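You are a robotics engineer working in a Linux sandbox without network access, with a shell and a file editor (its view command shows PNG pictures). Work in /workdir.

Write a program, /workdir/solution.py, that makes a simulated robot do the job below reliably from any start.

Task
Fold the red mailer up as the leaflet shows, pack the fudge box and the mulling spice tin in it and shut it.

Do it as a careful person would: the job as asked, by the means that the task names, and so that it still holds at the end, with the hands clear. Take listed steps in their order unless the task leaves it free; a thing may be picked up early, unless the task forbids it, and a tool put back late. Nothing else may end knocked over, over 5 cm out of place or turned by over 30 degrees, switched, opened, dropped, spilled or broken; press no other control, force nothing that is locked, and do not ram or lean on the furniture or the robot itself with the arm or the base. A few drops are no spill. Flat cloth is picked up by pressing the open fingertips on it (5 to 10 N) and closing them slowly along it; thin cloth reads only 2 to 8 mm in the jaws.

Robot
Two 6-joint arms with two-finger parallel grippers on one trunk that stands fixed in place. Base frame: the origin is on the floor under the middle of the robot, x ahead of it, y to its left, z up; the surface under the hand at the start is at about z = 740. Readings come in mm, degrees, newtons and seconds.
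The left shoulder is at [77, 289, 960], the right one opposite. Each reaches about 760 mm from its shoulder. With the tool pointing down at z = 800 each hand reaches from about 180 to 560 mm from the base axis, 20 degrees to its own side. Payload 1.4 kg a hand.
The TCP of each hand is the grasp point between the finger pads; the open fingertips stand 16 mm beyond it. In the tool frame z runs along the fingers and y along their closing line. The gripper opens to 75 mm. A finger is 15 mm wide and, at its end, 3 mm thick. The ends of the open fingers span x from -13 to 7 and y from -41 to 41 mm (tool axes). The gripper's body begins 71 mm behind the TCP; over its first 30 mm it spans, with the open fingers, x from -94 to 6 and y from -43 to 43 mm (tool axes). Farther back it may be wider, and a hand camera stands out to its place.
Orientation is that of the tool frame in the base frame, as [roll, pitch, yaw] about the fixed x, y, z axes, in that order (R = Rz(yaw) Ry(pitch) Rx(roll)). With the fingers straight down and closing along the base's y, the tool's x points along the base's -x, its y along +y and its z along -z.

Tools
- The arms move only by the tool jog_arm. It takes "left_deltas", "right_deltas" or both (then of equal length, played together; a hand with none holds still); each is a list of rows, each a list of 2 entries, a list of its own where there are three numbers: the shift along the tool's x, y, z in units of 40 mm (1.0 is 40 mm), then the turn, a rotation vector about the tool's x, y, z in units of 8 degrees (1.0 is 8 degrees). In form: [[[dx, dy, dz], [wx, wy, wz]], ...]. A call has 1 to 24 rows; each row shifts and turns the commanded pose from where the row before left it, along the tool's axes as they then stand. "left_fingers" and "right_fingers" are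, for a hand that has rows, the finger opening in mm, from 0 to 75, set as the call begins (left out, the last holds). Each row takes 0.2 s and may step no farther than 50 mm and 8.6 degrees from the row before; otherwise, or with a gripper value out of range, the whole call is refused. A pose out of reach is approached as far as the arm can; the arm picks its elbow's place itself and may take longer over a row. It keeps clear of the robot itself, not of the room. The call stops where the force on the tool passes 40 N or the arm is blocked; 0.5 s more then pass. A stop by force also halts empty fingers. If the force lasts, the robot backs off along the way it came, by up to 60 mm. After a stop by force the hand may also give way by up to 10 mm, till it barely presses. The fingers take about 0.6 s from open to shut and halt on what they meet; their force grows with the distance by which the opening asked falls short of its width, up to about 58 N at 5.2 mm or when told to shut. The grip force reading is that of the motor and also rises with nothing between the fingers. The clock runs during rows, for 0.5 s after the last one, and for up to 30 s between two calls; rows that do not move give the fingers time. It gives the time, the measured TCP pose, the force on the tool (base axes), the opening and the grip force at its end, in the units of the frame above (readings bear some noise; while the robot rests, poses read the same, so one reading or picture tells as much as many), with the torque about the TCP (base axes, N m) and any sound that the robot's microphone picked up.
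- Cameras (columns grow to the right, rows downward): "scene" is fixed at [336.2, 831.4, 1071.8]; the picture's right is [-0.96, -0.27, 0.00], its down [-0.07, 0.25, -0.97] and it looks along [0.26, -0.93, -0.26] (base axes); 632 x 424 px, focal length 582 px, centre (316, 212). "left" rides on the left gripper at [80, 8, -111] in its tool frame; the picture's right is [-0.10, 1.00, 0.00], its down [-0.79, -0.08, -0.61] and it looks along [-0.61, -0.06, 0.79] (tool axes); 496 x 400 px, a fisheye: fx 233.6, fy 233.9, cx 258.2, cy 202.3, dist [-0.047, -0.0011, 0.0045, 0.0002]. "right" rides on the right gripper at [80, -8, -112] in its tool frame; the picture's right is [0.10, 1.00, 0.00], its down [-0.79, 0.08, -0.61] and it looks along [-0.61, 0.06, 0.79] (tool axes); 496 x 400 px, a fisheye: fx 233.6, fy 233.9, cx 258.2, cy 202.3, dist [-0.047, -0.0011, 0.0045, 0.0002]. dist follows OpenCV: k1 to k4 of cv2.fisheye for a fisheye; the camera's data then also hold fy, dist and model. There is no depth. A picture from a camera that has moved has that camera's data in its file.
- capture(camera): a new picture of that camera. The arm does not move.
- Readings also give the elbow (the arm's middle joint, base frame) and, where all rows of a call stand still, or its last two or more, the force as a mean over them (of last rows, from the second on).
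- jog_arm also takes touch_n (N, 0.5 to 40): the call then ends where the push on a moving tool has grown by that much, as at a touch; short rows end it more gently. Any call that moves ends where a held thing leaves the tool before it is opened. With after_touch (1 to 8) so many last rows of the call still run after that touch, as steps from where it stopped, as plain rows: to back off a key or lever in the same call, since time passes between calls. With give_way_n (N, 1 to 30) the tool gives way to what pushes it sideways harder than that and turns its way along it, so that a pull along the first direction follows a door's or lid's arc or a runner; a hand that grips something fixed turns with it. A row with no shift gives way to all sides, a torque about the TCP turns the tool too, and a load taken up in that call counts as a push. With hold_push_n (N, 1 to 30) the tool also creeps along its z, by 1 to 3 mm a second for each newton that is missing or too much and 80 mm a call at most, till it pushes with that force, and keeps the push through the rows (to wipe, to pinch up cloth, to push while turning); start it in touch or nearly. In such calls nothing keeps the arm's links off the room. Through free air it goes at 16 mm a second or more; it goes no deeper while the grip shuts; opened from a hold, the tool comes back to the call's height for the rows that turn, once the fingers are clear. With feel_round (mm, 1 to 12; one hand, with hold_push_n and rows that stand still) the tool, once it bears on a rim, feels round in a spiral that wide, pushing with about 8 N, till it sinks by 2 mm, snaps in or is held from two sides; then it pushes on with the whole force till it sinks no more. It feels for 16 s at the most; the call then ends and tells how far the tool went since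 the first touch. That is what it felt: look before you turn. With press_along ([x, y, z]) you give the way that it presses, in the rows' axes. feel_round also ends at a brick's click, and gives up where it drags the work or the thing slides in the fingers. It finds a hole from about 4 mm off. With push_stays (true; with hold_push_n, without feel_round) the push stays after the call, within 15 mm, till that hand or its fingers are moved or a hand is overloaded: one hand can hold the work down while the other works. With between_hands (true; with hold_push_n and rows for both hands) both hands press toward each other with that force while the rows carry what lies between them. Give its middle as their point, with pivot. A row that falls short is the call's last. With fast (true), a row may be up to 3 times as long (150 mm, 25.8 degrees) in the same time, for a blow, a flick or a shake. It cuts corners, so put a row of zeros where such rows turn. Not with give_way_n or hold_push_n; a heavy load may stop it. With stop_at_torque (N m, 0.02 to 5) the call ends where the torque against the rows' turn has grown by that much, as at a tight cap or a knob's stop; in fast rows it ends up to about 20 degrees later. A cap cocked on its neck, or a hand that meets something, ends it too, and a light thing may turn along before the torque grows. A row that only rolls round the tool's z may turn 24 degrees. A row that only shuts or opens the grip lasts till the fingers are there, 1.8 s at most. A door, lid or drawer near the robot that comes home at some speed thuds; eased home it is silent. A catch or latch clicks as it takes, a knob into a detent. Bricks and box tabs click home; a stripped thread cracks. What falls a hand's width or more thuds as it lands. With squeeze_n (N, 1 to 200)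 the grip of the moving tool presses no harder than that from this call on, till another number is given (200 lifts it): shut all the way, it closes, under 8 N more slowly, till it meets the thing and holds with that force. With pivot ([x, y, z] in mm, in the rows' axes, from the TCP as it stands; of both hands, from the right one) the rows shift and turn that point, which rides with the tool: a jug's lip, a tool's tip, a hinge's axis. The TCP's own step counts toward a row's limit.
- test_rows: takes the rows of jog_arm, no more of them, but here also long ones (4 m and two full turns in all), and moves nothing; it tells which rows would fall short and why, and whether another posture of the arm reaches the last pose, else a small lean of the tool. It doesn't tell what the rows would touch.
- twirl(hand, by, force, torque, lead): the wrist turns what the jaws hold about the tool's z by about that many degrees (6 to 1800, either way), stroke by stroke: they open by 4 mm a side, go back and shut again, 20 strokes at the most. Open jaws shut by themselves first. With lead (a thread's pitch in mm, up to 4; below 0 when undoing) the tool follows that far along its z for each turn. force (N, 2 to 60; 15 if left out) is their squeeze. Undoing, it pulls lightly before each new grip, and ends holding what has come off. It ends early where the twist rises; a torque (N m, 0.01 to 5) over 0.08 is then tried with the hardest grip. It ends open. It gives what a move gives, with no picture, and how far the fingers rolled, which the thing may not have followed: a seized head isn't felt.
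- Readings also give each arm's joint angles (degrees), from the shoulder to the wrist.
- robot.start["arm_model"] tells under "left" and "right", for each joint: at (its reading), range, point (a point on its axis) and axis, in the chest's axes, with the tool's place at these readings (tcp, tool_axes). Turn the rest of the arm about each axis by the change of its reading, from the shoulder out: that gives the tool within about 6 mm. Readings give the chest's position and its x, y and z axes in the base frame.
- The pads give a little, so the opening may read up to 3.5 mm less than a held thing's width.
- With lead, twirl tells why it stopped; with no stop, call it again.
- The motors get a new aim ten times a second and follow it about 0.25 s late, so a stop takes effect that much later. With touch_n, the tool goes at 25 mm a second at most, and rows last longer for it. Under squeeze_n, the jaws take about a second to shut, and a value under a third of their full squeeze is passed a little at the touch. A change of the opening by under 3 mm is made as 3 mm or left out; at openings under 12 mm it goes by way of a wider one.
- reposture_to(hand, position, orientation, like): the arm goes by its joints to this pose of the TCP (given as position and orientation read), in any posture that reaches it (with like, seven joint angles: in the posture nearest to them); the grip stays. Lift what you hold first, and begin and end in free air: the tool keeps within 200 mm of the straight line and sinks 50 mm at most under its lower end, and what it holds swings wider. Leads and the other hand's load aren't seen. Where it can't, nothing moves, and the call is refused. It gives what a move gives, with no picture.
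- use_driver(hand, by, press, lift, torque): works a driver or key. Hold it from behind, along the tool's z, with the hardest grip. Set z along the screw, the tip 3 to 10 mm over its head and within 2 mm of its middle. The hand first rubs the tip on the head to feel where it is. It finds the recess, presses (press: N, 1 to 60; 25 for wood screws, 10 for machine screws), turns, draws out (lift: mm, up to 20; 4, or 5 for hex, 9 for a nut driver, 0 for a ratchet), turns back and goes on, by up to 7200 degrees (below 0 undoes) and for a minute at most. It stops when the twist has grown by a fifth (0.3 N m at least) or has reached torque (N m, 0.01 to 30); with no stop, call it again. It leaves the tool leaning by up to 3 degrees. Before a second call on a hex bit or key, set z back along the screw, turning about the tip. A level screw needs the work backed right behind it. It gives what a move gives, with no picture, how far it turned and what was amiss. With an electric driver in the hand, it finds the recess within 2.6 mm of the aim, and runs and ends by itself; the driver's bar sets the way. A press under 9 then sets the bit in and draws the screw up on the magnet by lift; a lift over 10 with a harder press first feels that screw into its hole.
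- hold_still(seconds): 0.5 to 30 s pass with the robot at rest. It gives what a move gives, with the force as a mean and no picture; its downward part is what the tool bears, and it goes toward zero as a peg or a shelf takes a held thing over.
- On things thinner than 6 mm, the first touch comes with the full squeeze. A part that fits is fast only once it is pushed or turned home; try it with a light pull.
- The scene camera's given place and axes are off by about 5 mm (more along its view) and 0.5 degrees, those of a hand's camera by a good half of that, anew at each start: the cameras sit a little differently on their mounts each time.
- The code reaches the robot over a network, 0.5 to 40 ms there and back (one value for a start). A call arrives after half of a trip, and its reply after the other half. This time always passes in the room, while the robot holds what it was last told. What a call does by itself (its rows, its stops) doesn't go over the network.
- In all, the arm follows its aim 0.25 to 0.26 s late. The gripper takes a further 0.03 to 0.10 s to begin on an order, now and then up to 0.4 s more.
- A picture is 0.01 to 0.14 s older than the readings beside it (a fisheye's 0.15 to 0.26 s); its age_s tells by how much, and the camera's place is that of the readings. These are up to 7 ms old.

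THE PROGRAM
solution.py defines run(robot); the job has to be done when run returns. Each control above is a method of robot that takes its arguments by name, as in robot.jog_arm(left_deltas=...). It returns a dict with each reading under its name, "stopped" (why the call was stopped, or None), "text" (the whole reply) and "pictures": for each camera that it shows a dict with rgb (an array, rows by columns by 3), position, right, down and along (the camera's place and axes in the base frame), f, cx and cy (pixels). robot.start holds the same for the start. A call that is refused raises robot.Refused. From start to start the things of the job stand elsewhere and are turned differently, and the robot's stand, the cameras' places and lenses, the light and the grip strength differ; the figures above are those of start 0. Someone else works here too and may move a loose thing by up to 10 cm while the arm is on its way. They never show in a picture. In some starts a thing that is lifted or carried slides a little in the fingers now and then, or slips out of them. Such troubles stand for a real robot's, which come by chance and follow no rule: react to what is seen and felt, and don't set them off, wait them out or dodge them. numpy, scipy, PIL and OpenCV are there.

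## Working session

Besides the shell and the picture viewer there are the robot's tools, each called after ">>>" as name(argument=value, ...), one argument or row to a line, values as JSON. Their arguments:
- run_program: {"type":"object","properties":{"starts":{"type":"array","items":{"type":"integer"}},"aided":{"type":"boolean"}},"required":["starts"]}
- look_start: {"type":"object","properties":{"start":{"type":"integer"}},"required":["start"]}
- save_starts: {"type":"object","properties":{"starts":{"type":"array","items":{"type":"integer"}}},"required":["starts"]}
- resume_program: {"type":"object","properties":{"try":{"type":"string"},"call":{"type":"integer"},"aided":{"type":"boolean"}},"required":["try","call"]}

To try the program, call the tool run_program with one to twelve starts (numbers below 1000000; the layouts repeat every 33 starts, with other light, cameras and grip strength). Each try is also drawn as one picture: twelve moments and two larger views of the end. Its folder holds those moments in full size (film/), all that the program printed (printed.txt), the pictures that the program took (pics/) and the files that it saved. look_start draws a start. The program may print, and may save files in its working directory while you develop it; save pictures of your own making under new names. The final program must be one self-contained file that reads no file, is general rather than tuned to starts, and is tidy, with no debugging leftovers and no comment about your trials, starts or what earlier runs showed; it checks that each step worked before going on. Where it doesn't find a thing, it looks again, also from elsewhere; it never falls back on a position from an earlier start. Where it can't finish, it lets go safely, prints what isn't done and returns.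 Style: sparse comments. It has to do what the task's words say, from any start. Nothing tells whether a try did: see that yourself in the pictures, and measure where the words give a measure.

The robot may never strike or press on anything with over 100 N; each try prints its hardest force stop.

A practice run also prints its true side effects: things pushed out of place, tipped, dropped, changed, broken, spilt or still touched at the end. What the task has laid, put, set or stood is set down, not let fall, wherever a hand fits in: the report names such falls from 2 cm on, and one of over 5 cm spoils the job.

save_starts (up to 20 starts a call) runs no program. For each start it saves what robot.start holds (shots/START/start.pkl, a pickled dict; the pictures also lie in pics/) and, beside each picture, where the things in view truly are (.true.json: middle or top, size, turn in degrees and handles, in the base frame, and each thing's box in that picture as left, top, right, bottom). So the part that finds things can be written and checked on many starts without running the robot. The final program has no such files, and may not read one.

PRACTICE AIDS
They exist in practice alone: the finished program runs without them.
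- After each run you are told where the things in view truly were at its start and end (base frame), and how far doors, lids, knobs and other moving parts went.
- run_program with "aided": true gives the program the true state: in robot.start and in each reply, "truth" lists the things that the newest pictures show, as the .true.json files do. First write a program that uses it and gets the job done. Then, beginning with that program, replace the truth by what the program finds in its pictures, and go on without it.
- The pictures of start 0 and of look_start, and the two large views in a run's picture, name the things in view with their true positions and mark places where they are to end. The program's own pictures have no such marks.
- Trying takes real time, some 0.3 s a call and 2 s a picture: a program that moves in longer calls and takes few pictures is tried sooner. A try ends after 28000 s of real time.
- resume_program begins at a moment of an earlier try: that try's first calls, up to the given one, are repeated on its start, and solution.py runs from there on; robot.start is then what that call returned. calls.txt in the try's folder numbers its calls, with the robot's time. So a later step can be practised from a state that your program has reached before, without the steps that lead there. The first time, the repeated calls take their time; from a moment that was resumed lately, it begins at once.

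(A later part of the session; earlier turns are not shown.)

>>> run_program(
  starts=[56,57,59,61,64,65,66,40,44,51,38,86],
  aided=true,
)

```text
start 56: the program ran to its end; ended at 724 s after 433 calls; force stops 0; side effects: none; picture: runs/088_start56/film.png
truly, at the start (base frame, mm): red mailer middle [452.0, 82.0, 741.0], turned 20.0 degrees; fudge box middle [376.0, 425.0, 749.0], turned 151.0 degrees; red mailer inside top [451.0, 86.0, 743.0], turned 20.0 degrees; mulling spice tin middle [334.0, -154.0, 749.0], turned 39.0 degrees; red mailer left lid wing middle [294.0, 211.0, 741.0], turned to 0.0 degrees (shut 90.0, open 0.0); red mailer left inner wall middle [269.0, 16.0, 741.0], turned to 0.0 degrees (shut 90.0, open 0.0); red mailer lid middle [393.0, 246.0, 741.0], turned to -0.0 degrees (shut 90.0, open 0.0); red mailer left wall top middle [302.0, 28.0, 741.0], turned to 0.0 degrees (shut 90.0, open 0.0); red mailer tuck flap middle [365.0, 324.0, 741.0], turned to -0.0 degrees (shut 90.0, open 0.0); red mailer left front ear middle [373.0, -39.0, 741.0], turned to -0.0 degrees (shut 90.0, open 0.0); red mailer left outer wall middle [334.0, 39.0, 741.0], turned to -0.0 degrees (shut 90.0, open 0.0); red mailer left back ear middle [315.0, 124.0, 741.0], turned to 0.0 degrees (shut 90.0, open 0.0); red mailer back wall middle [422.0, 165.0, 741.0], turned to -0.0 degrees (shut 90.0, open 0.0); red mailer right lid wing middle [492.0, 282.0, 741.0], turned to 0.0 degrees (shut 90.0, open 0.0); red mailer front wall middle [482.0, -1.0, 741.0], turned to 0.0 degrees (shut 90.0, open 0.0); red mailer right back ear middle [531.0, 202.0, 741.0], turned to 0.0 degrees (shut 90.0, open 0.0)
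truly, at the end (base frame, mm): red mailer middle [389.0, -2.0, 741.0], turned -92.0 degrees; fudge box middle [388.0, -2.0, 752.0], turned 89.0 degrees; red mailer inside top [393.0, -2.0, 743.0], turned -92.0 degrees; mulling spice tin middle [387.0, -3.0, 770.0], turned 88.0 degrees; red mailer right wall top middle [386.0, -92.0, 805.0], turned to 90.3 degrees (shut 90.0, open 0.0); red mailer left wall top middle [393.0, 88.0, 804.0], turned to 90.6 degrees (shut 90.0, open 0.0); red mailer right outer wall middle [386.0, -95.0, 773.0], turned to 89.6 degrees (shut 90.0, open 0.0); red mailer right inner wall middle [386.0, -88.0, 773.0], turned to 89.0 degrees (shut 90.0, open 0.0); red mailer left outer wall middle [393.0, 91.0, 773.0], turned to 89.6 degrees (shut 90.0, open 0.0); red mailer left inner wall middle [392.0, 84.0, 773.0], turned to 88.7 degrees (shut 90.0, open 0.0); red mailer left lid wing middle [393.0, 78.0, 779.0], turned to 94.5 degrees (shut 90.0, open 0.0); red mailer lid middle [390.0, -2.0, 802.0], turned to 91.3 degrees (shut 90.0, open 0.0); red mailer front wall middle [332.0, 0.0, 773.0], turned to 89.3 degrees (shut 90.0, open 0.0); red mailer tuck flap middle [335.0, 0.0, 772.0], turned to 88.2 degrees (shut 90.0, open 0.0); red mailer back wall middle [445.0, -4.0, 773.0], turned to 91.1 degrees (shut 90.0, open 0.0)
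truly, parts that move: red mailer left lid wing turns from 90 (shut) to 0 (open) degrees: 0 at the start, 0 to 172 on the way, 94.5 at the end; red mailer left inner wall turns from 90 (shut) to 0 (open) degrees: 0 at the start, 0 to 103.3 on the way, 88.7 at the end; red mailer lid turns from 90 (shut) to 0 (open) degrees: -0 at the start, -31.9 to 91.3 on the way, 91.3 at the end; red mailer left wall top turns from 90 (shut) to 0 (open) degrees: 0 at the start, 0 to 98.1 on the way, 90.6 at the end; red mailer tuck flap turns from 90 (shut) to 0 (open) degrees: -0 at the start, -0 to 114.6 on the way, 88.2 at the end; red mailer left front ear turns from 90 (shut) to 0 (open) degrees: -0 at the start, -11 to 172 on the way, 89.5 at the end; red mailer left outer wall turns from 90 (shut) to 0 (open) degrees: -0 at the start, -0 to 90.4 on the way, 89.6 at the end; red mailer left back ear turns from 90 (shut) to 0 (open) degrees: 0 at the start, -77.1 to 161 on the way, 89.5 at the end
DONE

start 57: the program ran to its end; ended at 783 s after 450 calls; force stops 0; side effects: none; picture: runs/088_start57/film.png
truly, at the start (base frame, mm): red mailer middle [369.0, 59.0, 741.0], turned -117.0 degrees; fudge box middle [632.0, 348.0, 749.0], turned 104.0 degrees; red mailer inside top [373.0, 57.0, 743.0], turned -117.0 degrees; mulling spice tin middle [447.0, -246.0, 749.0], turned -109.0 degrees; red mailer right inner wall middle [281.0, -114.0, 741.0], turned to 0.0 degrees (shut 90.0, open 0.0); red mailer left front ear middle [344.0, 200.0, 741.0], turned to -0.0 degrees (shut 90.0, open 0.0); red mailer left inner wall middle [457.0, 232.0, 741.0], turned to 0.0 degrees (shut 90.0, open 0.0); red mailer right wall top middle [297.0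, -84.0, 741.0], turned to 0.0 degrees (shut 90.0, open 0.0); red mailer left wall top middle [441.0, 201.0, 741.0], turned to 0.0 degrees (shut 90.0, open 0.0); red mailer right back ear middle [394.0, -83.0, 741.0], turned to 0.0 degrees (shut 90.0, open 0.0); red mailer right lid wing middle [477.0, -114.0, 741.0], turned to 0.0 degrees (shut 90.0, open 0.0); red mailer right outer wall middle [312.0, -53.0, 741.0], turned to -0.0 degrees (shut 90.0, open 0.0); red mailer left outer wall middle [426.0, 170.0, 741.0], turned to -0.0 degrees (shut 90.0, open 0.0)
truly, at the end (base frame, mm): red mailer middle [405.0, -2.0, 741.0], turned -91.0 degrees; fudge box middle [409.0, 1.0, 752.0], turned 89.0 degrees; red mailer inside top [409.0, -2.0, 743.0], turned -91.0 degrees; mulling spice tin middle [406.0, 0.0, 770.0], turned 90.0 degrees; red mailer right wall top middle [403.0, -93.0, 805.0], turned to 90.3 degrees (shut 90.0, open 0.0); red mailer left wall top middle [407.0, 88.0, 804.0], turned to 90.7 degrees (shut 90.0, open 0.0); red mailer right front ear middle [371.0, -92.0, 772.0], turned to 89.5 degrees (shut 90.0, open 0.0); red mailer right outer wall middle [403.0, -96.0, 773.0], turned to 89.6 degrees (shut 90.0, open 0.0); red mailer left outer wall middle [408.0, 91.0, 773.0], turned to 89.6 degrees (shut 90.0, open 0.0); red mailer right inner wall middle [403.0, -89.0, 773.0], turned to 89.1 degrees (shut 90.0, open 0.0); red mailer left inner wall middle [407.0, 84.0, 773.0], turned to 88.7 degrees (shut 90.0, open 0.0); red mailer left lid wing middle [408.0, 78.0, 779.0], turned to 94.5 degrees (shut 90.0, open 0.0); red mailer front wall middle [348.0, -1.0, 773.0], turned to 89.2 degrees (shut 90.0, open 0.0); red mailer tuck flap middle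 [351.0, -1.0, 772.0], turned to 88.4 degrees (shut 90.0, open 0.0); red mailer lid middle [405.0, -2.0, 802.0], turned to 91.2 degrees (shut 90.0, open 0.0); red mailer back wall middle [461.0, -4.0, 773.0], turned to 91.2 degrees (shut 90.0, open 0.0)
truly, parts that move: red mailer right inner wall turns from 90 (shut) to 0 (open) degrees: 0 at the start, 0 to 99.9 on the way, 89.1 at the end; red mailer left front ear turns from 90 (shut) to 0 (open) degrees: -0 at the start, -10.1 to 172 on the way, 89.5 at the end; red mailer left inner wall turns from 90 (shut) to 0 (open) degrees: 0 at the start, -0.1 to 101.2 on the way, 88.7 at the end; red mailer right wall top turns from 90 (shut) to 0 (open) degrees: 0 at the start, -0.1 to 99.3 on the way, 90.3 at the end; red mailer left wall top turns from 90 (shut) to 0 (open) degrees: 0 at the start, -0.1 to 98.3 on the way, 90.7 at the end; red mailer right back ear turns from 90 (shut) to 0 (open) degrees: 0 at the start, -75.7 to 172 on the way, 89.5 at the end; red mailer right lid wing turns from 90 (shut) to 0 (open) degrees: 0 at the start, -0.4 to 172 on the way, 95.4 at the end; red mailer right outer wall turns from 90 (shut) to 0 (open) degrees: -0 at the start, -0 to 90.4 on the way, 89.6 at the end
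DONE

start 59: the program ran to its end; ended at 725 s after 424 calls; force stops 1, the hardest at 40 N; side effects: none; picture: runs/088_start59/film.png
truly, at the start (base frame, mm): red mailer middle [417.0, -93.0, 741.0], turned -55.0 degrees; fudge box middle [417.0, 361.0, 749.0], turned 21.0 degrees; red mailer inside top [421.0, -90.0, 743.0], turned -55.0 degrees; mulling spice tin middle [474.0, -400.0, 749.0], turned -73.0 degrees; red mailer front wall middle [345.0, -143.0, 741.0], turned to 0.0 degrees (shut 90.0, open 0.0); red mailer right front ear middle [412.0, -236.0, 741.0], turned to -0.0 degrees (shut 90.0, open 0.0); red mailer right outer wall middle [489.0, -195.0, 741.0], turned to -0.0 degrees (shut 90.0, open 0.0); red mailer left front ear middle [280.0, -48.0, 741.0], turned to -0.0 degrees (shut 90.0, open 0.0); red mailer right wall top middle [509.0, -224.0, 741.0], turned to 0.0 degrees (shut 90.0, open 0.0); red mailer right inner wall middle [528.0, -252.0, 741.0], turned to 0.0 degrees (shut 90.0, open 0.0); red mailer left outer wall middle [346.0, 10.0, 741.0], turned to -0.0 degrees (shut 90.0, open 0.0); red mailer back wall middle [490.0, -42.0, 741.0], turned to -0.0 degrees (shut 90.0, open 0.0); red mailer right back ear middle [554.0, -137.0, 741.0], turned to 0.0 degrees (shut 90.0, open 0.0); red mailer left wall top middle [326.0, 39.0, 741.0], turned to 0.0 degrees (shut 90.0, open 0.0); red mailer left back ear middle [423.0, 51.0, 741.0], turned to 0.0 degrees (shut 90.0, open 0.0); red mailer left inner wall middle [306.0, 67.0, 741.0], turned to 0.0 degrees (shut 90.0, open 0.0)
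truly, at the end (base frame, mm): red mailer middle [379.0, -4.0, 741.0], turned -92.0 degrees; red mailer inside top [383.0, -5.0, 743.0], turned -92.0 degrees; mulling spice tin middle [381.0, -9.0, 770.0], turned 88.0 degrees; red mailer right wall top middle [376.0, -95.0, 805.0], turned to 90.3 degrees (shut 90.0, open 0.0); red mailer left wall top middle [381.0, 86.0, 804.0], turned to 91.1 degrees (shut 90.0, open 0.0); red mailer right outer wall middle [376.0, -98.0, 773.0], turned to 89.6 degrees (shut 90.0, open 0.0); red mailer right inner wall middle [377.0, -91.0, 773.0], turned to 89.1 degrees (shut 90.0, open 0.0); red mailer left outer wall middle [381.0, 89.0, 773.0], turned to 89.6 degrees (shut 90.0, open 0.0); red mailer left inner wall middle [381.0, 82.0, 773.0], turned to 88.2 degrees (shut 90.0, open 0.0); red mailer left lid wing middle [382.0, 76.0, 779.0], turned to 94.7 degrees (shut 90.0, open 0.0); red mailer lid middle [379.0, -4.0, 802.0], turned to 91.3 degrees (shut 90.0, open 0.0); red mailer front wall middle [322.0, -3.0, 773.0], turned to 89.2 degrees (shut 90.0, open 0.0); red mailer tuck flap middle [325.0, -3.0, 772.0], turned to 88.3 degrees (shut 90.0, open 0.0); red mailer back wall middle [435.0, -6.0, 773.0], turned to 91.1 degrees (shut 90.0, open 0.0)
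truly, parts that move: red mailer front wall turns from 90 (shut) to 0 (open) degrees: 0 at the start, 0 to 143.3 on the way, 89.2 at the end; red mailer right front ear turns from 90 (shut) to 0 (open) degrees: -0 at the start, -11.8 to 172 on the way, 89.5 at the end; red mailer right outer wall turns from 90 (shut) to 0 (open) degrees: -0 at the start, -0 to 90.4 on the way, 89.6 at the end; red mailer left front ear turns from 90 (shut) to 0 (open) degrees: -0 at the start, -11.8 to 172 on the way, 89.5 at the end; red mailer right wall top turns from 90 (shut) to 0 (open) degrees: 0 at the start, 0 to 99.1 on the way, 90.3 at the end; red mailer right inner wall turns from 90 (shut) to 0 (open) degrees: 0 at the start, 0 to 109.8 on the way, 89.1 at the end; red mailer left outer wall turns from 90 (shut) to 0 (open) degrees: -0 at the start, -0.9 to 90.4 on the way, 89.6 at the end; red mailer back wall turns from 90 (shut) to 0 (open) degrees: -0 at the start, -0 to 160.8 on the way, 91.1 at the end
DONE

start 61: the program ran to its end; ended at 774 s after 448 calls; force stops 0; side effects: none; picture: runs/088_start61/film.png
truly, at the start (base frame, mm): red mailer middle [391.0, -90.0, 741.0], turned -112.0 degrees; fudge box middle [663.0, 187.0, 749.0], turned 164.0 degrees; red mailer inside top [395.0, -91.0, 743.0], turned -112.0 degrees; mulling spice tin middle [544.0, -413.0, 749.0], turned -134.0 degrees; red mailer right inner wall middle [317.0, -269.0, 741.0], turned to 0.0 degrees (shut 90.0, open 0.0); red mailer right wall top middle [330.0, -237.0, 741.0], turned to 0.0 degrees (shut 90.0, open 0.0); red mailer right outer wall middle [344.0, -205.0, 741.0], turned to -0.0 degrees (shut 90.0, open 0.0); red mailer right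 back ear middle [428.0, -229.0, 741.0], turned to 0.0 degrees (shut 90.0, open 0.0); red mailer right front ear middle [267.0, -163.0, 741.0], turned to -0.0 degrees (shut 90.0, open 0.0); red mailer left inner wall middle [465.0, 90.0, 741.0], turned to 0.0 degrees (shut 90.0, open 0.0); red mailer left front ear middle [355.0, 50.0, 741.0], turned to -0.0 degrees (shut 90.0, open 0.0); red mailer right lid wing middle [513.0, -254.0, 741.0], turned to 0.0 degrees (shut 90.0, open 0.0); red mailer left wall top middle [452.0, 58.0, 741.0], turned to 0.0 degrees (shut 90.0, open 0.0)
truly, at the end (base frame, mm): red mailer middle [400.0, 1.0, 741.0], turned -90.0 degrees; fudge box middle [402.0, 1.0, 752.0], turned 90.0 degrees; red mailer inside top [404.0, 1.0, 743.0], turned -90.0 degrees; mulling spice tin middle [401.0, 1.0, 770.0], turned 90.0 degrees; red mailer right wall top middle [399.0, -90.0, 804.0], turned to 90.6 degrees (shut 90.0, open 0.0); red mailer left wall top middle [401.0, 91.0, 805.0], turned to 90.0 degrees (shut 90.0, open 0.0); red mailer right outer wall middle [399.0, -93.0, 773.0], turned to 89.6 degrees (shut 90.0, open 0.0); red mailer left outer wall middle [401.0, 94.0, 773.0], turned to 89.6 degrees (shut 90.0, open 0.0); red mailer right inner wall middle [399.0, -86.0, 773.0], turned to 88.8 degrees (shut 90.0, open 0.0); red mailer left inner wall middle [401.0, 87.0, 774.0], turned to 89.3 degrees (shut 90.0, open 0.0); red mailer left lid wing middle [402.0, 81.0, 779.0], turned to 94.9 degrees (shut 90.0, open 0.0); red mailer lid middle [400.0, 1.0, 802.0], turned to 91.2 degrees (shut 90.0, open 0.0); red mailer front wall middle [343.0, 1.0, 773.0], turned to 89.2 degrees (shut 90.0, open 0.0); red mailer tuck flap middle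 [346.0, 1.0, 772.0], turned to 88.4 degrees (shut 90.0, open 0.0); red mailer back wall middle [456.0, 0.0, 773.0], turned to 91.2 degrees (shut 90.0, open 0.0)
truly, parts that move: red mailer right inner wall turns from 90 (shut) to 0 (open) degrees: 0 at the start, 0 to 99.1 on the way, 88.8 at the end; red mailer right wall top turns from 90 (shut) to 0 (open) degrees: 0 at the start, 0 to 99.3 on the way, 90.6 at the end; red mailer right outer wall turns from 90 (shut) to 0 (open) degrees: -0 at the start, -0 to 90.4 on the way, 89.6 at the end; red mailer right back ear turns from 90 (shut) to 0 (open) degrees: 0 at the start, -77.4 to 169.6 on the way, 89.5 at the end; red mailer right front ear turns from 90 (shut) to 0 (open) degrees: -0 at the start, -8 to 172 on the way, 89.5 at the end; red mailer left inner wall turns from 90 (shut) to 0 (open) degrees: 0 at the start, -0.1 to 99.2 on the way, 89.3 at the end; red mailer left front ear turns from 90 (shut) to 0 (open) degrees: -0 at the start, -8 to 172 on the way, 89.5 at the end; red mailer right lid wing turns from 90 (shut) to 0 (open) degrees: 0 at the start, -0.2 to 172 on the way, 94 at the end
DONE

start 64: the program ran to its end; ended at 713 s after 423 calls; force stops 0; side effects: none; picture: runs/088_start64/film.png
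truly, at the start (base frame, mm): red mailer middle [451.0, 15.0, 741.0], turned 84.0 degrees; fudge box middle [370.0, 386.0, 749.0], turned 123.0 degrees; red mailer inside top [447.0, 15.0, 743.0], turned 84.0 degrees; mulling spice tin middle [321.0, -358.0, 749.0], turned -80.0 degrees; red mailer right lid wing middle [288.0, 138.0, 741.0], turned to 0.0 degrees (shut 90.0, open 0.0); red mailer right back ear middle [377.0, 138.0, 741.0], turned to 0.0 degrees (shut 90.0, open 0.0); red mailer left inner wall middle [430.0, -178.0, 741.0], turned to 0.0 degrees (shut 90.0, open 0.0); red mailer left wall top middle [434.0, -144.0, 741.0], turned to 0.0 degrees (shut 90.0, open 0.0); red mailer left back ear middle [352.0, -90.0, 741.0], turned to 0.0 degrees (shut 90.0, open 0.0); red mailer lid middle [277.0, 33.0, 741.0], turned to -0.0 degrees (shut 90.0, open 0.0); red mailer left outer wall middle [438.0, -109.0, 741.0], turned to -0.0 degrees (shut 90.0, open 0.0); red mailer back wall middle [363.0, 24.0, 741.0], turned to -0.0 degrees (shut 90.0, open 0.0); red mailer left lid wing middle [266.0, -71.0, 741.0], turned to 0.0 degrees (shut 90.0, open 0.0); red mailer tuck flap middle [195.0, 42.0, 741.0], turned to -0.0 degrees (shut 90.0, open 0.0); red mailer right outer wall middle [464.0, 139.0, 741.0], turned to -0.0 degrees (shut 90.0, open 0.0); red mailer right wall top middle [468.0, 174.0, 741.0], turned to 0.0 degrees (shut 90.0, open 0.0)
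truly, at the end (base frame, mm): red mailer middle [395.0, -2.0, 741.0], turned -91.0 degrees; fudge box middle [399.0, -6.0, 752.0], turned 90.0 degrees; red mailer inside top [399.0, -2.0, 743.0], turned -91.0 degrees; mulling spice tin middle [398.0, -4.0, 770.0], turned 90.0 degrees; red mailer right wall top middle [394.0, -93.0, 805.0], turned to 90.2 degrees (shut 90.0, open 0.0); red mailer left wall top middle [395.0, 88.0, 805.0], turned to 89.6 degrees (shut 90.0, open 0.0); red mailer right outer wall middle [394.0, -96.0, 773.0], turned to 89.6 degrees (shut 90.0, open 0.0); red mailer left outer wall middle [395.0, 91.0, 773.0], turned to 89.6 degrees (shut 90.0, open 0.0); red mailer right inner wall middle [394.0, -89.0, 774.0], turned to 89.2 degrees (shut 90.0, open 0.0); red mailer left inner wall middle [395.0, 84.0, 774.0], turned to 89.7 degrees (shut 90.0, open 0.0); red mailer left lid wing middle [396.0, 78.0, 779.0], turned to 94.4 degrees (shut 90.0, open 0.0); red mailer lid middle [395.0, -2.0, 802.0], turned to 91.2 degrees (shut 90.0, open 0.0); red mailer front wall middle [338.0, -2.0, 773.0], turned to 89.2 degrees (shut 90.0, open 0.0); red mailer tuck flap middle [341.0, -2.0, 772.0], turned to 88.4 degrees (shut 90.0, open 0.0); red mailer back wall middle [450.0, -3.0, 773.0], turned to 91.2 degrees (shut 90.0, open 0.0)
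truly, parts that move: red mailer right lid wing turns from 90 (shut) to 0 (open) degrees: 0 at the start, -1.4 to 172 on the way, 93.8 at the end; red mailer right back ear turns from 90 (shut) to 0 (open) degrees: 0 at the start, -76 to 165.1 on the way, 89.5 at the end; red mailer left inner wall turns from 90 (shut) to 0 (open) degrees: 0 at the start, 0 to 110.3 on the way, 89.7 at the end; red mailer left wall top turns from 90 (shut) to 0 (open) degrees: 0 at the start, 0 to 98 on the way, 89.6 at the end; red mailer left back ear turns from 90 (shut) to 0 (open) degrees: 0 at the start, -76 to 162.5 on the way, 89.5 at the end; red mailer lid turns from 90 (shut) to 0 (open) degrees: -0 at the start, -41 to 91.2 on the way, 91.2 at the end; red mailer left outer wall turns from 90 (shut) to 0 (open) degrees: -0 at the start, -0 to 90.4 on the way, 89.6 at the end; red mailer back wall turns from 90 (shut) to 0 (open) degrees: -0 at the start, -0 to 160.6 on the way, 91.2 at the end
DONE

start 65: the program ran to its end; ended at 728 s after 424 calls; force stops 0; side effects: none; picture: runs/088_start65/film.png
truly, at the start (base frame, mm): red mailer middle [363.0, -140.0, 741.0], turned -94.0 degrees; fudge box middle [520.0, 217.0, 749.0], turned -169.0 degrees; red mailer inside top [367.0, -140.0, 743.0], turned -94.0 degrees; mulling spice tin middle [510.0, -356.0, 749.0], turned 50.0 degrees; red mailer right outer wall middle [354.0, -265.0, 741.0], turned to -0.0 degrees (shut 90.0, open 0.0); red mailer right wall top middle [351.0, -299.0, 741.0], turned to 0.0 degrees (shut 90.0, open 0.0); red mailer right inner wall middle [349.0, -333.0, 741.0], turned to 0.0 degrees (shut 90.0, open 0.0); red mailer right front ear middle [268.0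, -248.0, 741.0], turned to -0.0 degrees (shut 90.0, open 0.0); red mailer right back ear middle [441.0, -261.0, 741.0], turned to 0.0 degrees (shut 90.0, open 0.0); red mailer front wall middle [275.0, -134.0, 741.0], turned to 0.0 degrees (shut 90.0, open 0.0); red mailer back wall middle [451.0, -146.0, 741.0], turned to -0.0 degrees (shut 90.0, open 0.0); red mailer right lid wing middle [530.0, -257.0, 741.0], turned to 0.0 degrees (shut 90.0, open 0.0); red mailer lid middle [537.0, -152.0, 741.0], turned to -0.0 degrees (shut 90.0, open 0.0); red mailer left front ear middle [284.0, -19.0, 741.0], turned to -0.0 degrees (shut 90.0, open 0.0); red mailer left outer wall middle [372.0, -15.0, 741.0], turned to -0.0 degrees (shut 90.0, open 0.0); red mailer left back ear middle [457.0, -31.0, 741.0], turned to 0.0 degrees (shut 90.0, open 0.0)
truly, at the end (base frame, mm): red mailer middle [390.0, 0.0, 741.0], turned -92.0 degrees; fudge box middle [392.0, 9.0, 752.0], turned 89.0 degrees; red mailer inside top [394.0, 0.0, 743.0], turned -92.0 degrees; mulling spice tin middle [390.0, 11.0, 770.0], turned 88.0 degrees; red mailer left wall top middle [392.0, 90.0, 805.0], turned to 89.6 degrees (shut 90.0, open 0.0); red mailer right wall top middle [387.0, -90.0, 805.0], turned to 89.9 degrees (shut 90.0, open 0.0); red mailer left outer wall middle [392.0, 94.0, 773.0], turned to 89.6 degrees (shut 90.0, open 0.0); red mailer right outer wall middle [387.0, -93.0, 773.0], turned to 89.6 degrees (shut 90.0, open 0.0); red mailer left inner wall middle [392.0, 87.0, 774.0], turned to 89.8 degrees (shut 90.0, open 0.0); red mailer right inner wall middle [387.0, -86.0, 774.0], turned to 89.5 degrees (shut 90.0, open 0.0); red mailer left lid wing middle [393.0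, 80.0, 779.0], turned to 95.0 degrees (shut 90.0, open 0.0); red mailer front wall middle [333.0, 2.0, 773.0], turned to 89.2 degrees (shut 90.0, open 0.0); red mailer tuck flap middle [336.0, 2.0, 772.0], turned to 88.4 degrees (shut 90.0, open 0.0); red mailer lid middle [390.0, 0.0, 802.0], turned to 91.2 degrees (shut 90.0, open 0.0); red mailer back wall middle [445.0, -1.0, 773.0], turned to 91.2 degrees (shut 90.0, open 0.0)
truly, parts that move: red mailer right outer wall turns from 90 (shut) to 0 (open) degrees: -0 at the start, -0 to 90.4 on the way, 89.6 at the end; red mailer right wall top turns from 90 (shut) to 0 (open) degrees: 0 at the start, -0.1 to 99.3 on the way, 89.9 at the end; red mailer right inner wall turns from 90 (shut) to 0 (open) degrees: 0 at the start, 0 to 100.9 on the way, 89.5 at the end; red mailer right front ear turns from 90 (shut) to 0 (open) degrees: -0 at the start, -7.8 to 172 on the way, 89.5 at the end; red mailer right back ear turns from 90 (shut) to 0 (open) degrees: 0 at the start, -77 to 171.8 on the way, 89.5 at the end; red mailer front wall turns from 90 (shut) to 0 (open) degrees: 0 at the start, 0 to 141.6 on the way, 89.2 at the end; red mailer back wall turns from 90 (shut) to 0 (open) degrees: -0 at the start, -0 to 160.9 on the way, 91.2 at the end; red mailer right lid wing turns from 90 (shut) to 0 (open) degrees: 0 at the start, 0 to 172 on the way, 94.2 at the end
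DONE

start 66: the program ran to its end; ended at 743 s after 445 calls; force stops 0; side effects: none; picture: runs/088_start66/film.png
truly, at the start (base frame, mm): red mailer middle [498.0, 41.0, 741.0], turned -127.0 degrees; fudge box middle [527.0, 300.0, 749.0], turned -6.0 degrees; red mailer inside top [501.0, 39.0, 743.0], turned -127.0 degrees; mulling spice tin middle [609.0, -400.0, 749.0], turned 157.0 degrees; red mailer front wall middle [428.0, 94.0, 741.0], turned to 0.0 degrees (shut 90.0, open 0.0); red mailer right front ear middle [360.0, 1.0, 741.0], turned to -0.0 degrees (shut 90.0, open 0.0); red mailer left front ear middle [497.0, 185.0, 741.0], turned to -0.0 degrees (shut 90.0, open 0.0); red mailer right outer wall middle [423.0, -59.0, 741.0], turned to -0.0 degrees (shut 90.0, open 0.0); red mailer right wall top middle [402.0, -87.0, 741.0], turned to 0.0 degrees (shut 90.0, open 0.0); red mailer right inner wall middle [382.0, -115.0, 741.0], turned to 0.0 degrees (shut 90.0, open 0.0); red mailer left outer wall middle [573.0, 141.0, 741.0], turned to -0.0 degrees (shut 90.0, open 0.0); red mailer left wall top middle [593.0, 169.0, 741.0], turned to 0.0 degrees (shut 90.0, open 0.0); red mailer back wall middle [569.0, -12.0, 741.0], turned to -0.0 degrees (shut 90.0, open 0.0); red mailer right back ear middle [499.0, -103.0, 741.0], turned to 0.0 degrees (shut 90.0, open 0.0); red mailer left inner wall middle [614.0, 197.0, 741.0], turned to 0.0 degrees (shut 90.0, open 0.0); red mailer left back ear middle [636.0, 81.0, 741.0], turned to 0.0 degrees (shut 90.0, open 0.0)
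truly, at the end (base frame, mm): red mailer middle [388.0, -10.0, 741.0], turned -91.0 degrees; fudge box middle [394.0, -15.0, 752.0], turned -90.0 degrees; red mailer inside top [392.0, -10.0, 743.0], turned -91.0 degrees; mulling spice tin middle [392.0, -19.0, 770.0], turned -90.0 degrees; red mailer right wall top middle [386.0, -100.0, 805.0], turned to 89.7 degrees (shut 90.0, open 0.0); red mailer left wall top middle [390.0, 80.0, 805.0], turned to 90.3 degrees (shut 90.0, open 0.0); red mailer right outer wall middle [386.0, -103.0, 773.0], turned to 89.6 degrees (shut 90.0, open 0.0); red mailer left outer wall middle [390.0, 84.0, 773.0], turned to 89.6 degrees (shut 90.0, open 0.0); red mailer right inner wall middle [386.0, -96.0, 774.0], turned to 89.6 degrees (shut 90.0, open 0.0); red mailer left inner wall middle [390.0, 76.0, 773.0], turned to 89.0 degrees (shut 90.0, open 0.0); red mailer left lid wing middle [391.0, 70.0, 779.0], turned to 94.0 degrees (shut 90.0, open 0.0); red mailer lid middle [388.0, -10.0, 802.0], turned to 91.2 degrees (shut 90.0, open 0.0); red mailer front wall middle [331.0, -9.0, 773.0], turned to 89.2 degrees (shut 90.0, open 0.0); red mailer tuck flap middle [334.0, -9.0, 772.0], turned to 88.4 degrees (shut 90.0, open 0.0); red mailer back wall middle [444.0, -11.0, 773.0], turned to 91.2 degrees (shut 90.0, open 0.0)
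truly, parts that move: red mailer front wall turns from 90 (shut) to 0 (open) degrees: 0 at the start, 0 to 142.7 on the way, 89.2 at the end; red mailer right front ear turns from 90 (shut) to 0 (open) degrees: -0 at the start, -10.6 to 172 on the way, 89.5 at the end; red mailer left front ear turns from 90 (shut) to 0 (open) degrees: -0 at the start, -10.6 to 172 on the way, 89.5 at the end; red mailer right outer wall turns from 90 (shut) to 0 (open) degrees: -0 at the start, -0 to 90.4 on the way, 89.6 at the end; red mailer right wall top turns from 90 (shut) to 0 (open) degrees: 0 at the start, -0.1 to 99.2 on the way, 89.7 at the end; red mailer right inner wall turns from 90 (shut) to 0 (open) degrees: 0 at the start, 0 to 109.4 on the way, 89.6 at the end; red mailer left outer wall turns from 90 (shut) to 0 (open) degrees: -0 at the start, -0.3 to 90.4 on the way, 89.6 at the end; red mailer left wall top turns from 90 (shut) to 0 (open) degrees: 0 at the start, 0 to 98.6 on the way, 90.3 at the end
DONE

start 40: the program ran to its end; ended at 764 s after 438 calls; force stops 0; side effects: none; picture: runs/088_start40/film.png
truly, at the start (base frame, mm): red mailer middle [457.0, -36.0, 741.0], turned -147.0 degrees; fudge box middle [559.0, 350.0, 749.0], turned -71.0 degrees; red mailer inside top [459.0, -39.0, 743.0], turned -147.0 degrees; mulling spice tin middle [435.0, -352.0, 749.0], turned 8.0 degrees; red mailer right back ear middle [407.0, -171.0, 741.0], turned to 0.0 degrees (shut 90.0, open 0.0); red mailer right inner wall middle [294.0, -141.0, 741.0], turned to 0.0 degrees (shut 90.0, open 0.0); red mailer right wall top middle [322.0, -123.0, 741.0], turned to 0.0 degrees (shut 90.0, open 0.0); red mailer right outer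 wall middle [352.0, -104.0, 741.0], turned to -0.0 degrees (shut 90.0, open 0.0); red mailer right lid wing middle [463.0, -240.0, 741.0], turned to 0.0 degrees (shut 90.0, open 0.0); red mailer right front ear middle [313.0, -25.0, 741.0], turned to -0.0 degrees (shut 90.0, open 0.0); red mailer back wall middle [504.0, -110.0, 741.0], turned to -0.0 degrees (shut 90.0, open 0.0); red mailer lid middle [551.0, -182.0, 741.0], turned to -0.0 degrees (shut 90.0, open 0.0); red mailer front wall middle [409.0, 38.0, 741.0], turned to 0.0 degrees (shut 90.0, open 0.0); red mailer tuck flap middle [596.0, -252.0, 741.0], turned to -0.0 degrees (shut 90.0, open 0.0); red mailer left back ear middle [600.0, -46.0, 741.0], turned to 0.0 degrees (shut 90.0, open 0.0); red mailer left lid wing middle [640.0, -126.0, 741.0], turned to 0.0 degrees (shut 90.0, open 0.0)
truly, at the end (base frame, mm): red mailer middle [408.0, -2.0, 741.0], turned -92.0 degrees; fudge box middle [409.0, -4.0, 752.0], turned -91.0 degrees; red mailer inside top [412.0, -2.0, 743.0], turned -92.0 degrees; mulling spice tin middle [408.0, -2.0, 770.0], turned 88.0 degrees; red mailer right wall top middle [405.0, -92.0, 804.0], turned to 90.7 degrees (shut 90.0, open 0.0); red mailer left wall top middle [411.0, 88.0, 804.0], turned to 90.9 degrees (shut 90.0, open 0.0); red mailer right front ear middle [373.0, -91.0, 772.0], turned to 89.5 degrees (shut 90.0, open 0.0); red mailer right outer wall middle [405.0, -96.0, 773.0], turned to 89.6 degrees (shut 90.0, open 0.0); red mailer left outer wall middle [411.0, 91.0, 773.0], turned to 89.6 degrees (shut 90.0, open 0.0); red mailer right inner wall middle [405.0, -89.0, 773.0], turned to 88.7 degrees (shut 90.0, open 0.0); red mailer left inner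 wall middle [410.0, 84.0, 773.0], turned to 88.4 degrees (shut 90.0, open 0.0); red mailer left lid wing middle [411.0, 78.0, 779.0], turned to 93.9 degrees (shut 90.0, open 0.0); red mailer lid middle [408.0, -2.0, 802.0], turned to 91.2 degrees (shut 90.0, open 0.0); red mailer front wall middle [351.0, -1.0, 773.0], turned to 89.2 degrees (shut 90.0, open 0.0); red mailer tuck flap middle [354.0, -1.0, 772.0], turned to 88.4 degrees (shut 90.0, open 0.0); red mailer back wall middle [464.0, -4.0, 773.0], turned to 91.2 degrees (shut 90.0, open 0.0)
truly, parts that move: red mailer right back ear turns from 90 (shut) to 0 (open) degrees: 0 at the start, -76.4 to 168.6 on the way, 89.5 at the end; red mailer right inner wall turns from 90 (shut) to 0 (open) degrees: 0 at the start, 0 to 109.4 on the way, 88.7 at the end; red mailer right wall top turns from 90 (shut) to 0 (open) degrees: 0 at the start, -0.1 to 99.2 on the way, 90.7 at the end; red mailer right outer wall turns from 90 (shut) to 0 (open) degrees: -0 at the start, -0 to 90.4 on the way, 89.6 at the end; red mailer right lid wing turns from 90 (shut) to 0 (open) degrees: 0 at the start, 0 to 172 on the way, 93.7 at the end; red mailer right front ear turns from 90 (shut) to 0 (open) degrees: -0 at the start, -9.6 to 172 on the way, 89.5 at the end; red mailer back wall turns from 90 (shut) to 0 (open) degrees: -0 at the start, -0 to 160.7 on the way, 91.2 at the end; red mailer lid turns from 90 (shut) to 0 (open) degrees: -0 at the start, -33 to 91.2 on the way, 91.2 at the end
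DONE

start 44: the program ran to its end; ended at 739 s after 431 calls; force stops 0; side effects: none; picture: runs/088_start44/film.png
truly, at the start (base frame, mm): red mailer middle [434.0, -18.0, 741.0], turned 97.0 degrees; fudge box middle [654.0, 241.0, 749.0], turned 110.0 degrees; red mailer inside top [430.0, -19.0, 743.0], turned 97.0 degrees; mulling spice tin middle [601.0, -340.0, 749.0], turned 121.0 degrees; red mailer right inner wall middle [410.0, 175.0, 741.0], turned to 0.0 degrees (shut 90.0, open 0.0); red mailer left inner wall middle [457.0, -211.0, 741.0], turned to 0.0 degrees (shut 90.0, open 0.0); red mailer right wall top middle [414.0, 141.0, 741.0], turned to 0.0 degrees (shut 90.0, open 0.0); red mailer left wall top middle [453.0, -177.0, 741.0], turned to 0.0 degrees (shut 90.0, open 0.0); red mailer left lid wing middle [273.0, -144.0, 741.0], turned to 0.0 degrees (shut 90.0, open 0.0); red mailer left back ear middle [362.0, -143.0, 741.0], turned to 0.0 degrees (shut 90.0, open 0.0)
truly, at the end (base frame, mm): red mailer middle [387.0, 0.0, 741.0], turned -92.0 degrees; fudge box middle [392.0, -2.0, 752.0], turned -92.0 degrees; red mailer inside top [391.0, 0.0, 743.0], turned -92.0 degrees; mulling spice tin middle [389.0, -3.0, 770.0], turned -91.0 degrees; red mailer right wall top middle [385.0, -90.0, 804.0], turned to 90.6 degrees (shut 90.0, open 0.0); red mailer left wall top middle [390.0, 90.0, 805.0], turned to 90.1 degrees (shut 90.0, open 0.0); red mailer right outer wall middle [385.0, -93.0, 773.0], turned to 89.6 degrees (shut 90.0, open 0.0); red mailer left outer wall middle [390.0, 94.0, 773.0], turned to 89.6 degrees (shut 90.0, open 0.0); red mailer right inner wall middle [385.0, -86.0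, 773.0], turned to 88.7 degrees (shut 90.0, open 0.0); red mailer left inner wall middle [390.0, 87.0, 774.0], turned to 89.2 degrees (shut 90.0, open 0.0); red mailer left lid wing middle [391.0, 80.0, 779.0], turned to 94.9 degrees (shut 90.0, open 0.0); red mailer front wall middle [330.0, 2.0, 773.0], turned to 89.2 degrees (shut 90.0, open 0.0); red mailer lid middle [388.0, 0.0, 802.0], turned to 91.2 degrees (shut 90.0, open 0.0); red mailer tuck flap middle [333.0, 2.0, 772.0], turned to 88.4 degrees (shut 90.0, open 0.0); red mailer back wall middle [443.0, -1.0, 773.0], turned to 91.2 degrees (shut 90.0, open 0.0)
truly, parts that move: red mailer right inner wall turns from 90 (shut) to 0 (open) degrees: 0 at the start, 0 to 98.6 on the way, 88.7 at the end; red mailer left inner wall turns from 90 (shut) to 0 (open) degrees: 0 at the start, 0 to 101 on the way, 89.2 at the end; red mailer right wall top turns from 90 (shut) to 0 (open) degrees: 0 at the start, 0 to 99.2 on the way, 90.6 at the end; red mailer left wall top turns from 90 (shut) to 0 (open) degrees: 0 at the start, 0 to 97.3 on the way, 90.1 at the end; red mailer left lid wing turns from 90 (shut) to 0 (open) degrees: 0 at the start, 0 to 172 on the way, 94.9 at the end; red mailer left back ear turns from 90 (shut) to 0 (open) degrees: 0 at the start, -75.4 to 158.5 on the way, 89.5 at the end; red mailer right back ear turns from 90 (shut) to 0 (open) degrees: -0 at the start, -75.4 to 170.5 on the way, 89.5 at the end; red mailer right outer wall turns from 90 (shut) to 0 (open) degrees: -0 at the start, -0 to 90.4 on the way, 89.6 at the end
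DONE

start 51: the program ran to its end; ended at 762 s after 439 calls; force stops 1, the hardest at 40 N; side effects: none; picture: runs/088_start51/film.png
truly, at the start (base frame, mm): red mailer middle [416.0, 15.0, 741.0], turned 114.0 degrees; fudge box middle [670.0, 291.0, 749.0], turned 177.0 degrees; red mailer inside top [413.0, 13.0, 743.0], turned 114.0 degrees; mulling spice tin middle [621.0, -313.0, 749.0], turned -75.0 degrees; red mailer right inner wall middle [338.0, 193.0, 741.0], turned to 0.0 degrees (shut 90.0, open 0.0); red mailer left lid wing middle [298.0, -152.0, 741.0], turned to 0.0 degrees (shut 90.0, open 0.0); red mailer right wall top middle [352.0, 161.0, 741.0], turned to 0.0 degrees (shut 90.0, open 0.0); red mailer left back ear middle [383.0, -125.0, 741.0], turned to 0.0 degrees (shut 90.0, open 0.0)
truly, at the end (base frame, mm): red mailer middle [382.0, -2.0, 741.0], turned -90.0 degrees; red mailer inside top [386.0, -2.0, 743.0], turned -90.0 degrees; mulling spice tin middle [384.0, -3.0, 770.0], turned 88.0 degrees; red mailer right wall top middle [381.0, -92.0, 805.0], turned to 90.4 degrees (shut 90.0, open 0.0); red mailer left wall top middle [382.0, 88.0, 805.0], turned to 90.3 degrees (shut 90.0, open 0.0); red mailer right outer wall middle [381.0, -95.0, 773.0], turned to 89.6 degrees (shut 90.0, open 0.0); red mailer right inner wall middle [381.0, -88.0, 773.0], turned to 89.0 degrees (shut 90.0, open 0.0); red mailer left outer wall middle [382.0, 92.0, 773.0], turned to 89.6 degrees (shut 90.0, open 0.0); red mailer left inner wall middle [382.0, 85.0, 773.0], turned to 89.1 degrees (shut 90.0, open 0.0); red mailer left lid wing middle [383.0, 78.0, 779.0], turned to 94.3 degrees (shut 90.0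, open 0.0); red mailer lid middle [382.0, -2.0, 802.0], turned to 91.2 degrees (shut 90.0, open 0.0); red mailer front wall middle [325.0, -1.0, 773.0], turned to 89.2 degrees (shut 90.0, open 0.0); red mailer tuck flap middle [328.0, -1.0, 772.0], turned to 88.4 degrees (shut 90.0, open 0.0); red mailer back wall middle [437.0, -2.0, 773.0], turned to 91.2 degrees (shut 90.0, open 0.0)
truly, parts that move: red mailer right inner wall turns from 90 (shut) to 0 (open) degrees: 0 at the start, 0 to 99.5 on the way, 89 at the end; red mailer left lid wing turns from 90 (shut) to 0 (open) degrees: 0 at the start, 0 to 172 on the way, 94.3 at the end; red mailer right wall top turns from 90 (shut) to 0 (open) degrees: 0 at the start, 0 to 99.3 on the way, 90.4 at the end; red mailer left back ear turns from 90 (shut) to 0 (open) degrees: 0 at the start, -76.6 to 160 on the way, 89.5 at the end; red mailer right outer wall turns from 90 (shut) to 0 (open) degrees: -0 at the start, -0 to 90.4 on the way, 89.6 at the end; red mailer right front ear turns from 90 (shut) to 0 (open) degrees: -0 at the start, -8.6 to 172 on the way, 89.5 at the end; red mailer right back ear turns from 90 (shut) to 0 (open) degrees: 0 at the start, -76.6 to 170.7 on the way, 89.5 at the end; red mailer right lid wing turns from 90 (shut) to 0 (open) degrees: 0 at the start, -0.6 to 172 on the way, 94.2 at the end
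DONE

start 38: the program ran to its end; ended at 713 s after 415 calls; force stops 0; side effects: none; picture: runs/088_start38/film.png
truly, at the start (base frame, mm): red mailer middle [306.0, -35.0, 741.0], turned -109.0 degrees; fudge box middle [405.0, 353.0, 749.0], turned -28.0 degrees; red mailer inside top [309.0, -37.0, 743.0], turned -109.0 degrees; mulling spice tin middle [578.0, -286.0, 749.0], turned 71.0 degrees; red mailer left wall top middle [357.0, 116.0, 741.0], turned to 0.0 degrees (shut 90.0, open 0.0); red mailer left front ear middle [261.0, 102.0, 741.0], turned to -0.0 degrees (shut 90.0, open 0.0); red mailer left outer wall middle [346.0, 83.0, 741.0], turned to -0.0 degrees (shut 90.0, open 0.0); red mailer left inner wall middle [369.0, 148.0, 741.0], turned to 0.0 degrees (shut 90.0, open 0.0); red mailer left back ear middle [425.0, 45.0, 741.0], turned to 0.0 degrees (shut 90.0, open 0.0); red mailer front wall middle [223.0, -7.0, 741.0], turned to 0.0 degrees (shut 90.0, open 0.0); red mailer back wall middle [389.0, -64.0, 741.0], turned to -0.0 degrees (shut 90.0, open 0.0); red mailer left lid wing middle [505.0, 7.0, 741.0], turned to 0.0 degrees (shut 90.0, open 0.0); red mailer lid middle [471.0, -92.0, 741.0], turned to -0.0 degrees (shut 90.0, open 0.0); red mailer right front ear middle [186.0, -116.0, 741.0], turned to -0.0 degrees (shut 90.0, open 0.0); red mailer right outer wall middle [265.0, -154.0, 741.0], turned to -0.0 degrees (shut 90.0, open 0.0); red mailer right back ear middle [350.0, -172.0, 741.0], turned to 0.0 degrees (shut 90.0, open 0.0)
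truly, at the end (base frame, mm): red mailer middle [394.0, -4.0, 741.0], turned -90.0 degrees; fudge box middle [394.0, -4.0, 752.0], turned -89.0 degrees; red mailer inside top [398.0, -4.0, 743.0], turned -90.0 degrees; mulling spice tin middle [393.0, -4.0, 770.0], turned -90.0 degrees; red mailer right wall top middle [394.0, -94.0, 805.0], turned to 89.9 degrees (shut 90.0, open 0.0); red mailer left wall top middle [395.0, 87.0, 804.0], turned to 91.4 degrees (shut 90.0, open 0.0); red mailer right outer wall middle [394.0, -97.0, 773.0], turned to 89.6 degrees (shut 90.0, open 0.0); red mailer left outer wall middle [395.0, 90.0, 773.0], turned to 89.6 degrees (shut 90.0, open 0.0); red mailer right inner wall middle [394.0, -90.0, 774.0], turned to 89.4 degrees (shut 90.0, open 0.0); red mailer left inner wall middle [395.0, 83.0, 773.0], turned to 87.9 degrees (shut 90.0, open 0.0); red mailer left lid wing middle [396.0, 77.0, 779.0], turned to 94.3 degrees (shut 90.0, open 0.0); red mailer front wall middle [338.0, -3.0, 773.0], turned to 89.3 degrees (shut 90.0, open 0.0); red mailer lid middle [395.0, -4.0, 802.0], turned to 91.4 degrees (shut 90.0, open 0.0); red mailer tuck flap middle [341.0, -3.0, 772.0], turned to 88.2 degrees (shut 90.0, open 0.0); red mailer back wall middle [450.0, -4.0, 773.0], turned to 91.0 degrees (shut 90.0, open 0.0)
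truly, parts that move: red mailer left wall top turns from 90 (shut) to 0 (open) degrees: 0 at the start, 0 to 98.6 on the way, 91.4 at the end; red mailer left front ear turns from 90 (shut) to 0 (open) degrees: -0 at the start, -4.7 to 172 on the way, 89.5 at the end; red mailer left outer wall turns from 90 (shut) to 0 (open) degrees: -0 at the start, -0 to 90.4 on the way, 89.6 at the end; red mailer left inner wall turns from 90 (shut) to 0 (open) degrees: 0 at the start, 0 to 110.2 on the way, 87.9 at the end; red mailer left back ear turns from 90 (shut) to 0 (open) degrees: 0 at the start, -77.7 to 160.5 on the way, 89.5 at the end; red mailer front wall turns from 90 (shut) to 0 (open) degrees: 0 at the start, 0 to 139.4 on the way, 89.3 at the end; red mailer back wall turns from 90 (shut) to 0 (open) degrees: -0 at the start, -0 to 161.1 on the way, 91 at the end; red mailer left lid wing turns from 90 (shut) to 0 (open) degrees: 0 at the start, 0 to 172 on the way, 94.3 at the end
DONE

start 86: the program ran to its end; ended at 825 s after 475 calls; force stops 0; side effects: none; picture: runs/088_start86/film.png
truly, at the start (base frame, mm): red mailer middle [409.0, 15.0, 741.0], turned -121.0 degrees; fudge box middle [673.0, 166.0, 749.0], turned 125.0 degrees; red mailer inside top [413.0, 13.0, 743.0], turned -121.0 degrees; mulling spice tin middle [547.0, -276.0, 749.0], turned -19.0 degrees; red mailer front wall middle [334.0, 60.0, 741.0], turned to 0.0 degrees (shut 90.0, open 0.0); red mailer left front ear middle [395.0, 158.0, 741.0], turned to -0.0 degrees (shut 90.0, open 0.0); red mailer left outer wall middle [474.0, 122.0, 741.0], turned to -0.0 degrees (shut 90.0, open 0.0); red mailer right front ear middle [275.0, -38.0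, 741.0], turned to -0.0 degrees (shut 90.0, open 0.0); red mailer left wall top middle [492.0, 152.0, 741.0], turned to 0.0 degrees (shut 90.0, open 0.0); red mailer left inner wall middle [510.0, 181.0, 741.0], turned to 0.0 degrees (shut 90.0, open 0.0); red mailer right outer wall middle [344.0, -92.0, 741.0], turned to -0.0 degrees (shut 90.0, open 0.0); red mailer back wall middle [484.0, -31.0, 741.0], turned to -0.0 degrees (shut 90.0, open 0.0); red mailer left back ear middle [543.0, 68.0, 741.0], turned to 0.0 degrees (shut 90.0, open 0.0); red mailer right wall top middle [326.0, -122.0, 741.0], turned to 0.0 degrees (shut 90.0, open 0.0); red mailer right inner wall middle [308.0, -151.0, 741.0], turned to 0.0 degrees (shut 90.0, open 0.0); red mailer right back ear middle [423.0, -128.0, 741.0], turned to 0.0 degrees (shut 90.0, open 0.0)
truly, at the end (base frame, mm): red mailer middle [400.0, -2.0, 741.0], turned -92.0 degrees; red mailer inside top [404.0, -2.0, 743.0], turned -92.0 degrees; mulling spice tin middle [403.0, -2.0, 770.0], turned 89.0 degrees; red mailer right wall top middle [397.0, -92.0, 804.0], turned to 91.3 degrees (shut 90.0, open 0.0); red mailer right outer wall middle [396.0, -96.0, 773.0], turned to 89.6 degrees (shut 90.0, open 0.0); red mailer left wall top middle [403.0, 88.0, 805.0], turned to 90.4 degrees (shut 90.0, open 0.0); red mailer right inner wall middle [397.0, -89.0, 773.0], turned to 88.0 degrees (shut 90.0, open 0.0); red mailer left outer wall middle [403.0, 91.0, 773.0], turned to 89.6 degrees (shut 90.0, open 0.0); red mailer left inner wall middle [403.0, 84.0, 773.0], turned to 88.9 degrees (shut 90.0, open 0.0); red mailer left lid wing middle [404.0, 78.0, 779.0], turned to 95.3 degrees (shut 90.0, open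 0.0); red mailer lid middle [400.0, -2.0, 802.0], turned to 91.3 degrees (shut 90.0, open 0.0); red mailer front wall middle [343.0, 0.0, 773.0], turned to 89.2 degrees (shut 90.0, open 0.0); red mailer tuck flap middle [346.0, 0.0, 772.0], turned to 88.3 degrees (shut 90.0, open 0.0); red mailer back wall middle [456.0, -4.0, 773.0], turned to 91.1 degrees (shut 90.0, open 0.0)
truly, parts that move: red mailer front wall turns from 90 (shut) to 0 (open) degrees: 0 at the start, -1.7 to 143.4 on the way, 89.2 at the end; red mailer left front ear turns from 90 (shut) to 0 (open) degrees: -0 at the start, -44.1 to 172 on the way, 89.5 at the end; red mailer left outer wall turns from 90 (shut) to 0 (open) degrees: -0 at the start, -3.4 to 90.4 on the way, 89.6 at the end; red mailer right front ear turns from 90 (shut) to 0 (open) degrees: -0 at the start, -11.9 to 172 on the way, 89.5 at the end; red mailer left wall top turns from 90 (shut) to 0 (open) degrees: 0 at the start, -0.1 to 98.8 on the way, 90.4 at the end; red mailer left inner wall turns from 90 (shut) to 0 (open) degrees: 0 at the start, -0.1 to 110.2 on the way, 88.9 at the end; red mailer right outer wall turns from 90 (shut) to 0 (open) degrees: -0 at the start, -0.9 to 90.4 on the way, 89.6 at the end; red mailer back wall turns from 90 (shut) to 0 (open) degrees: -0 at the start, -2 to 160.8 on the way, 91.1 at the end
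DONE
```

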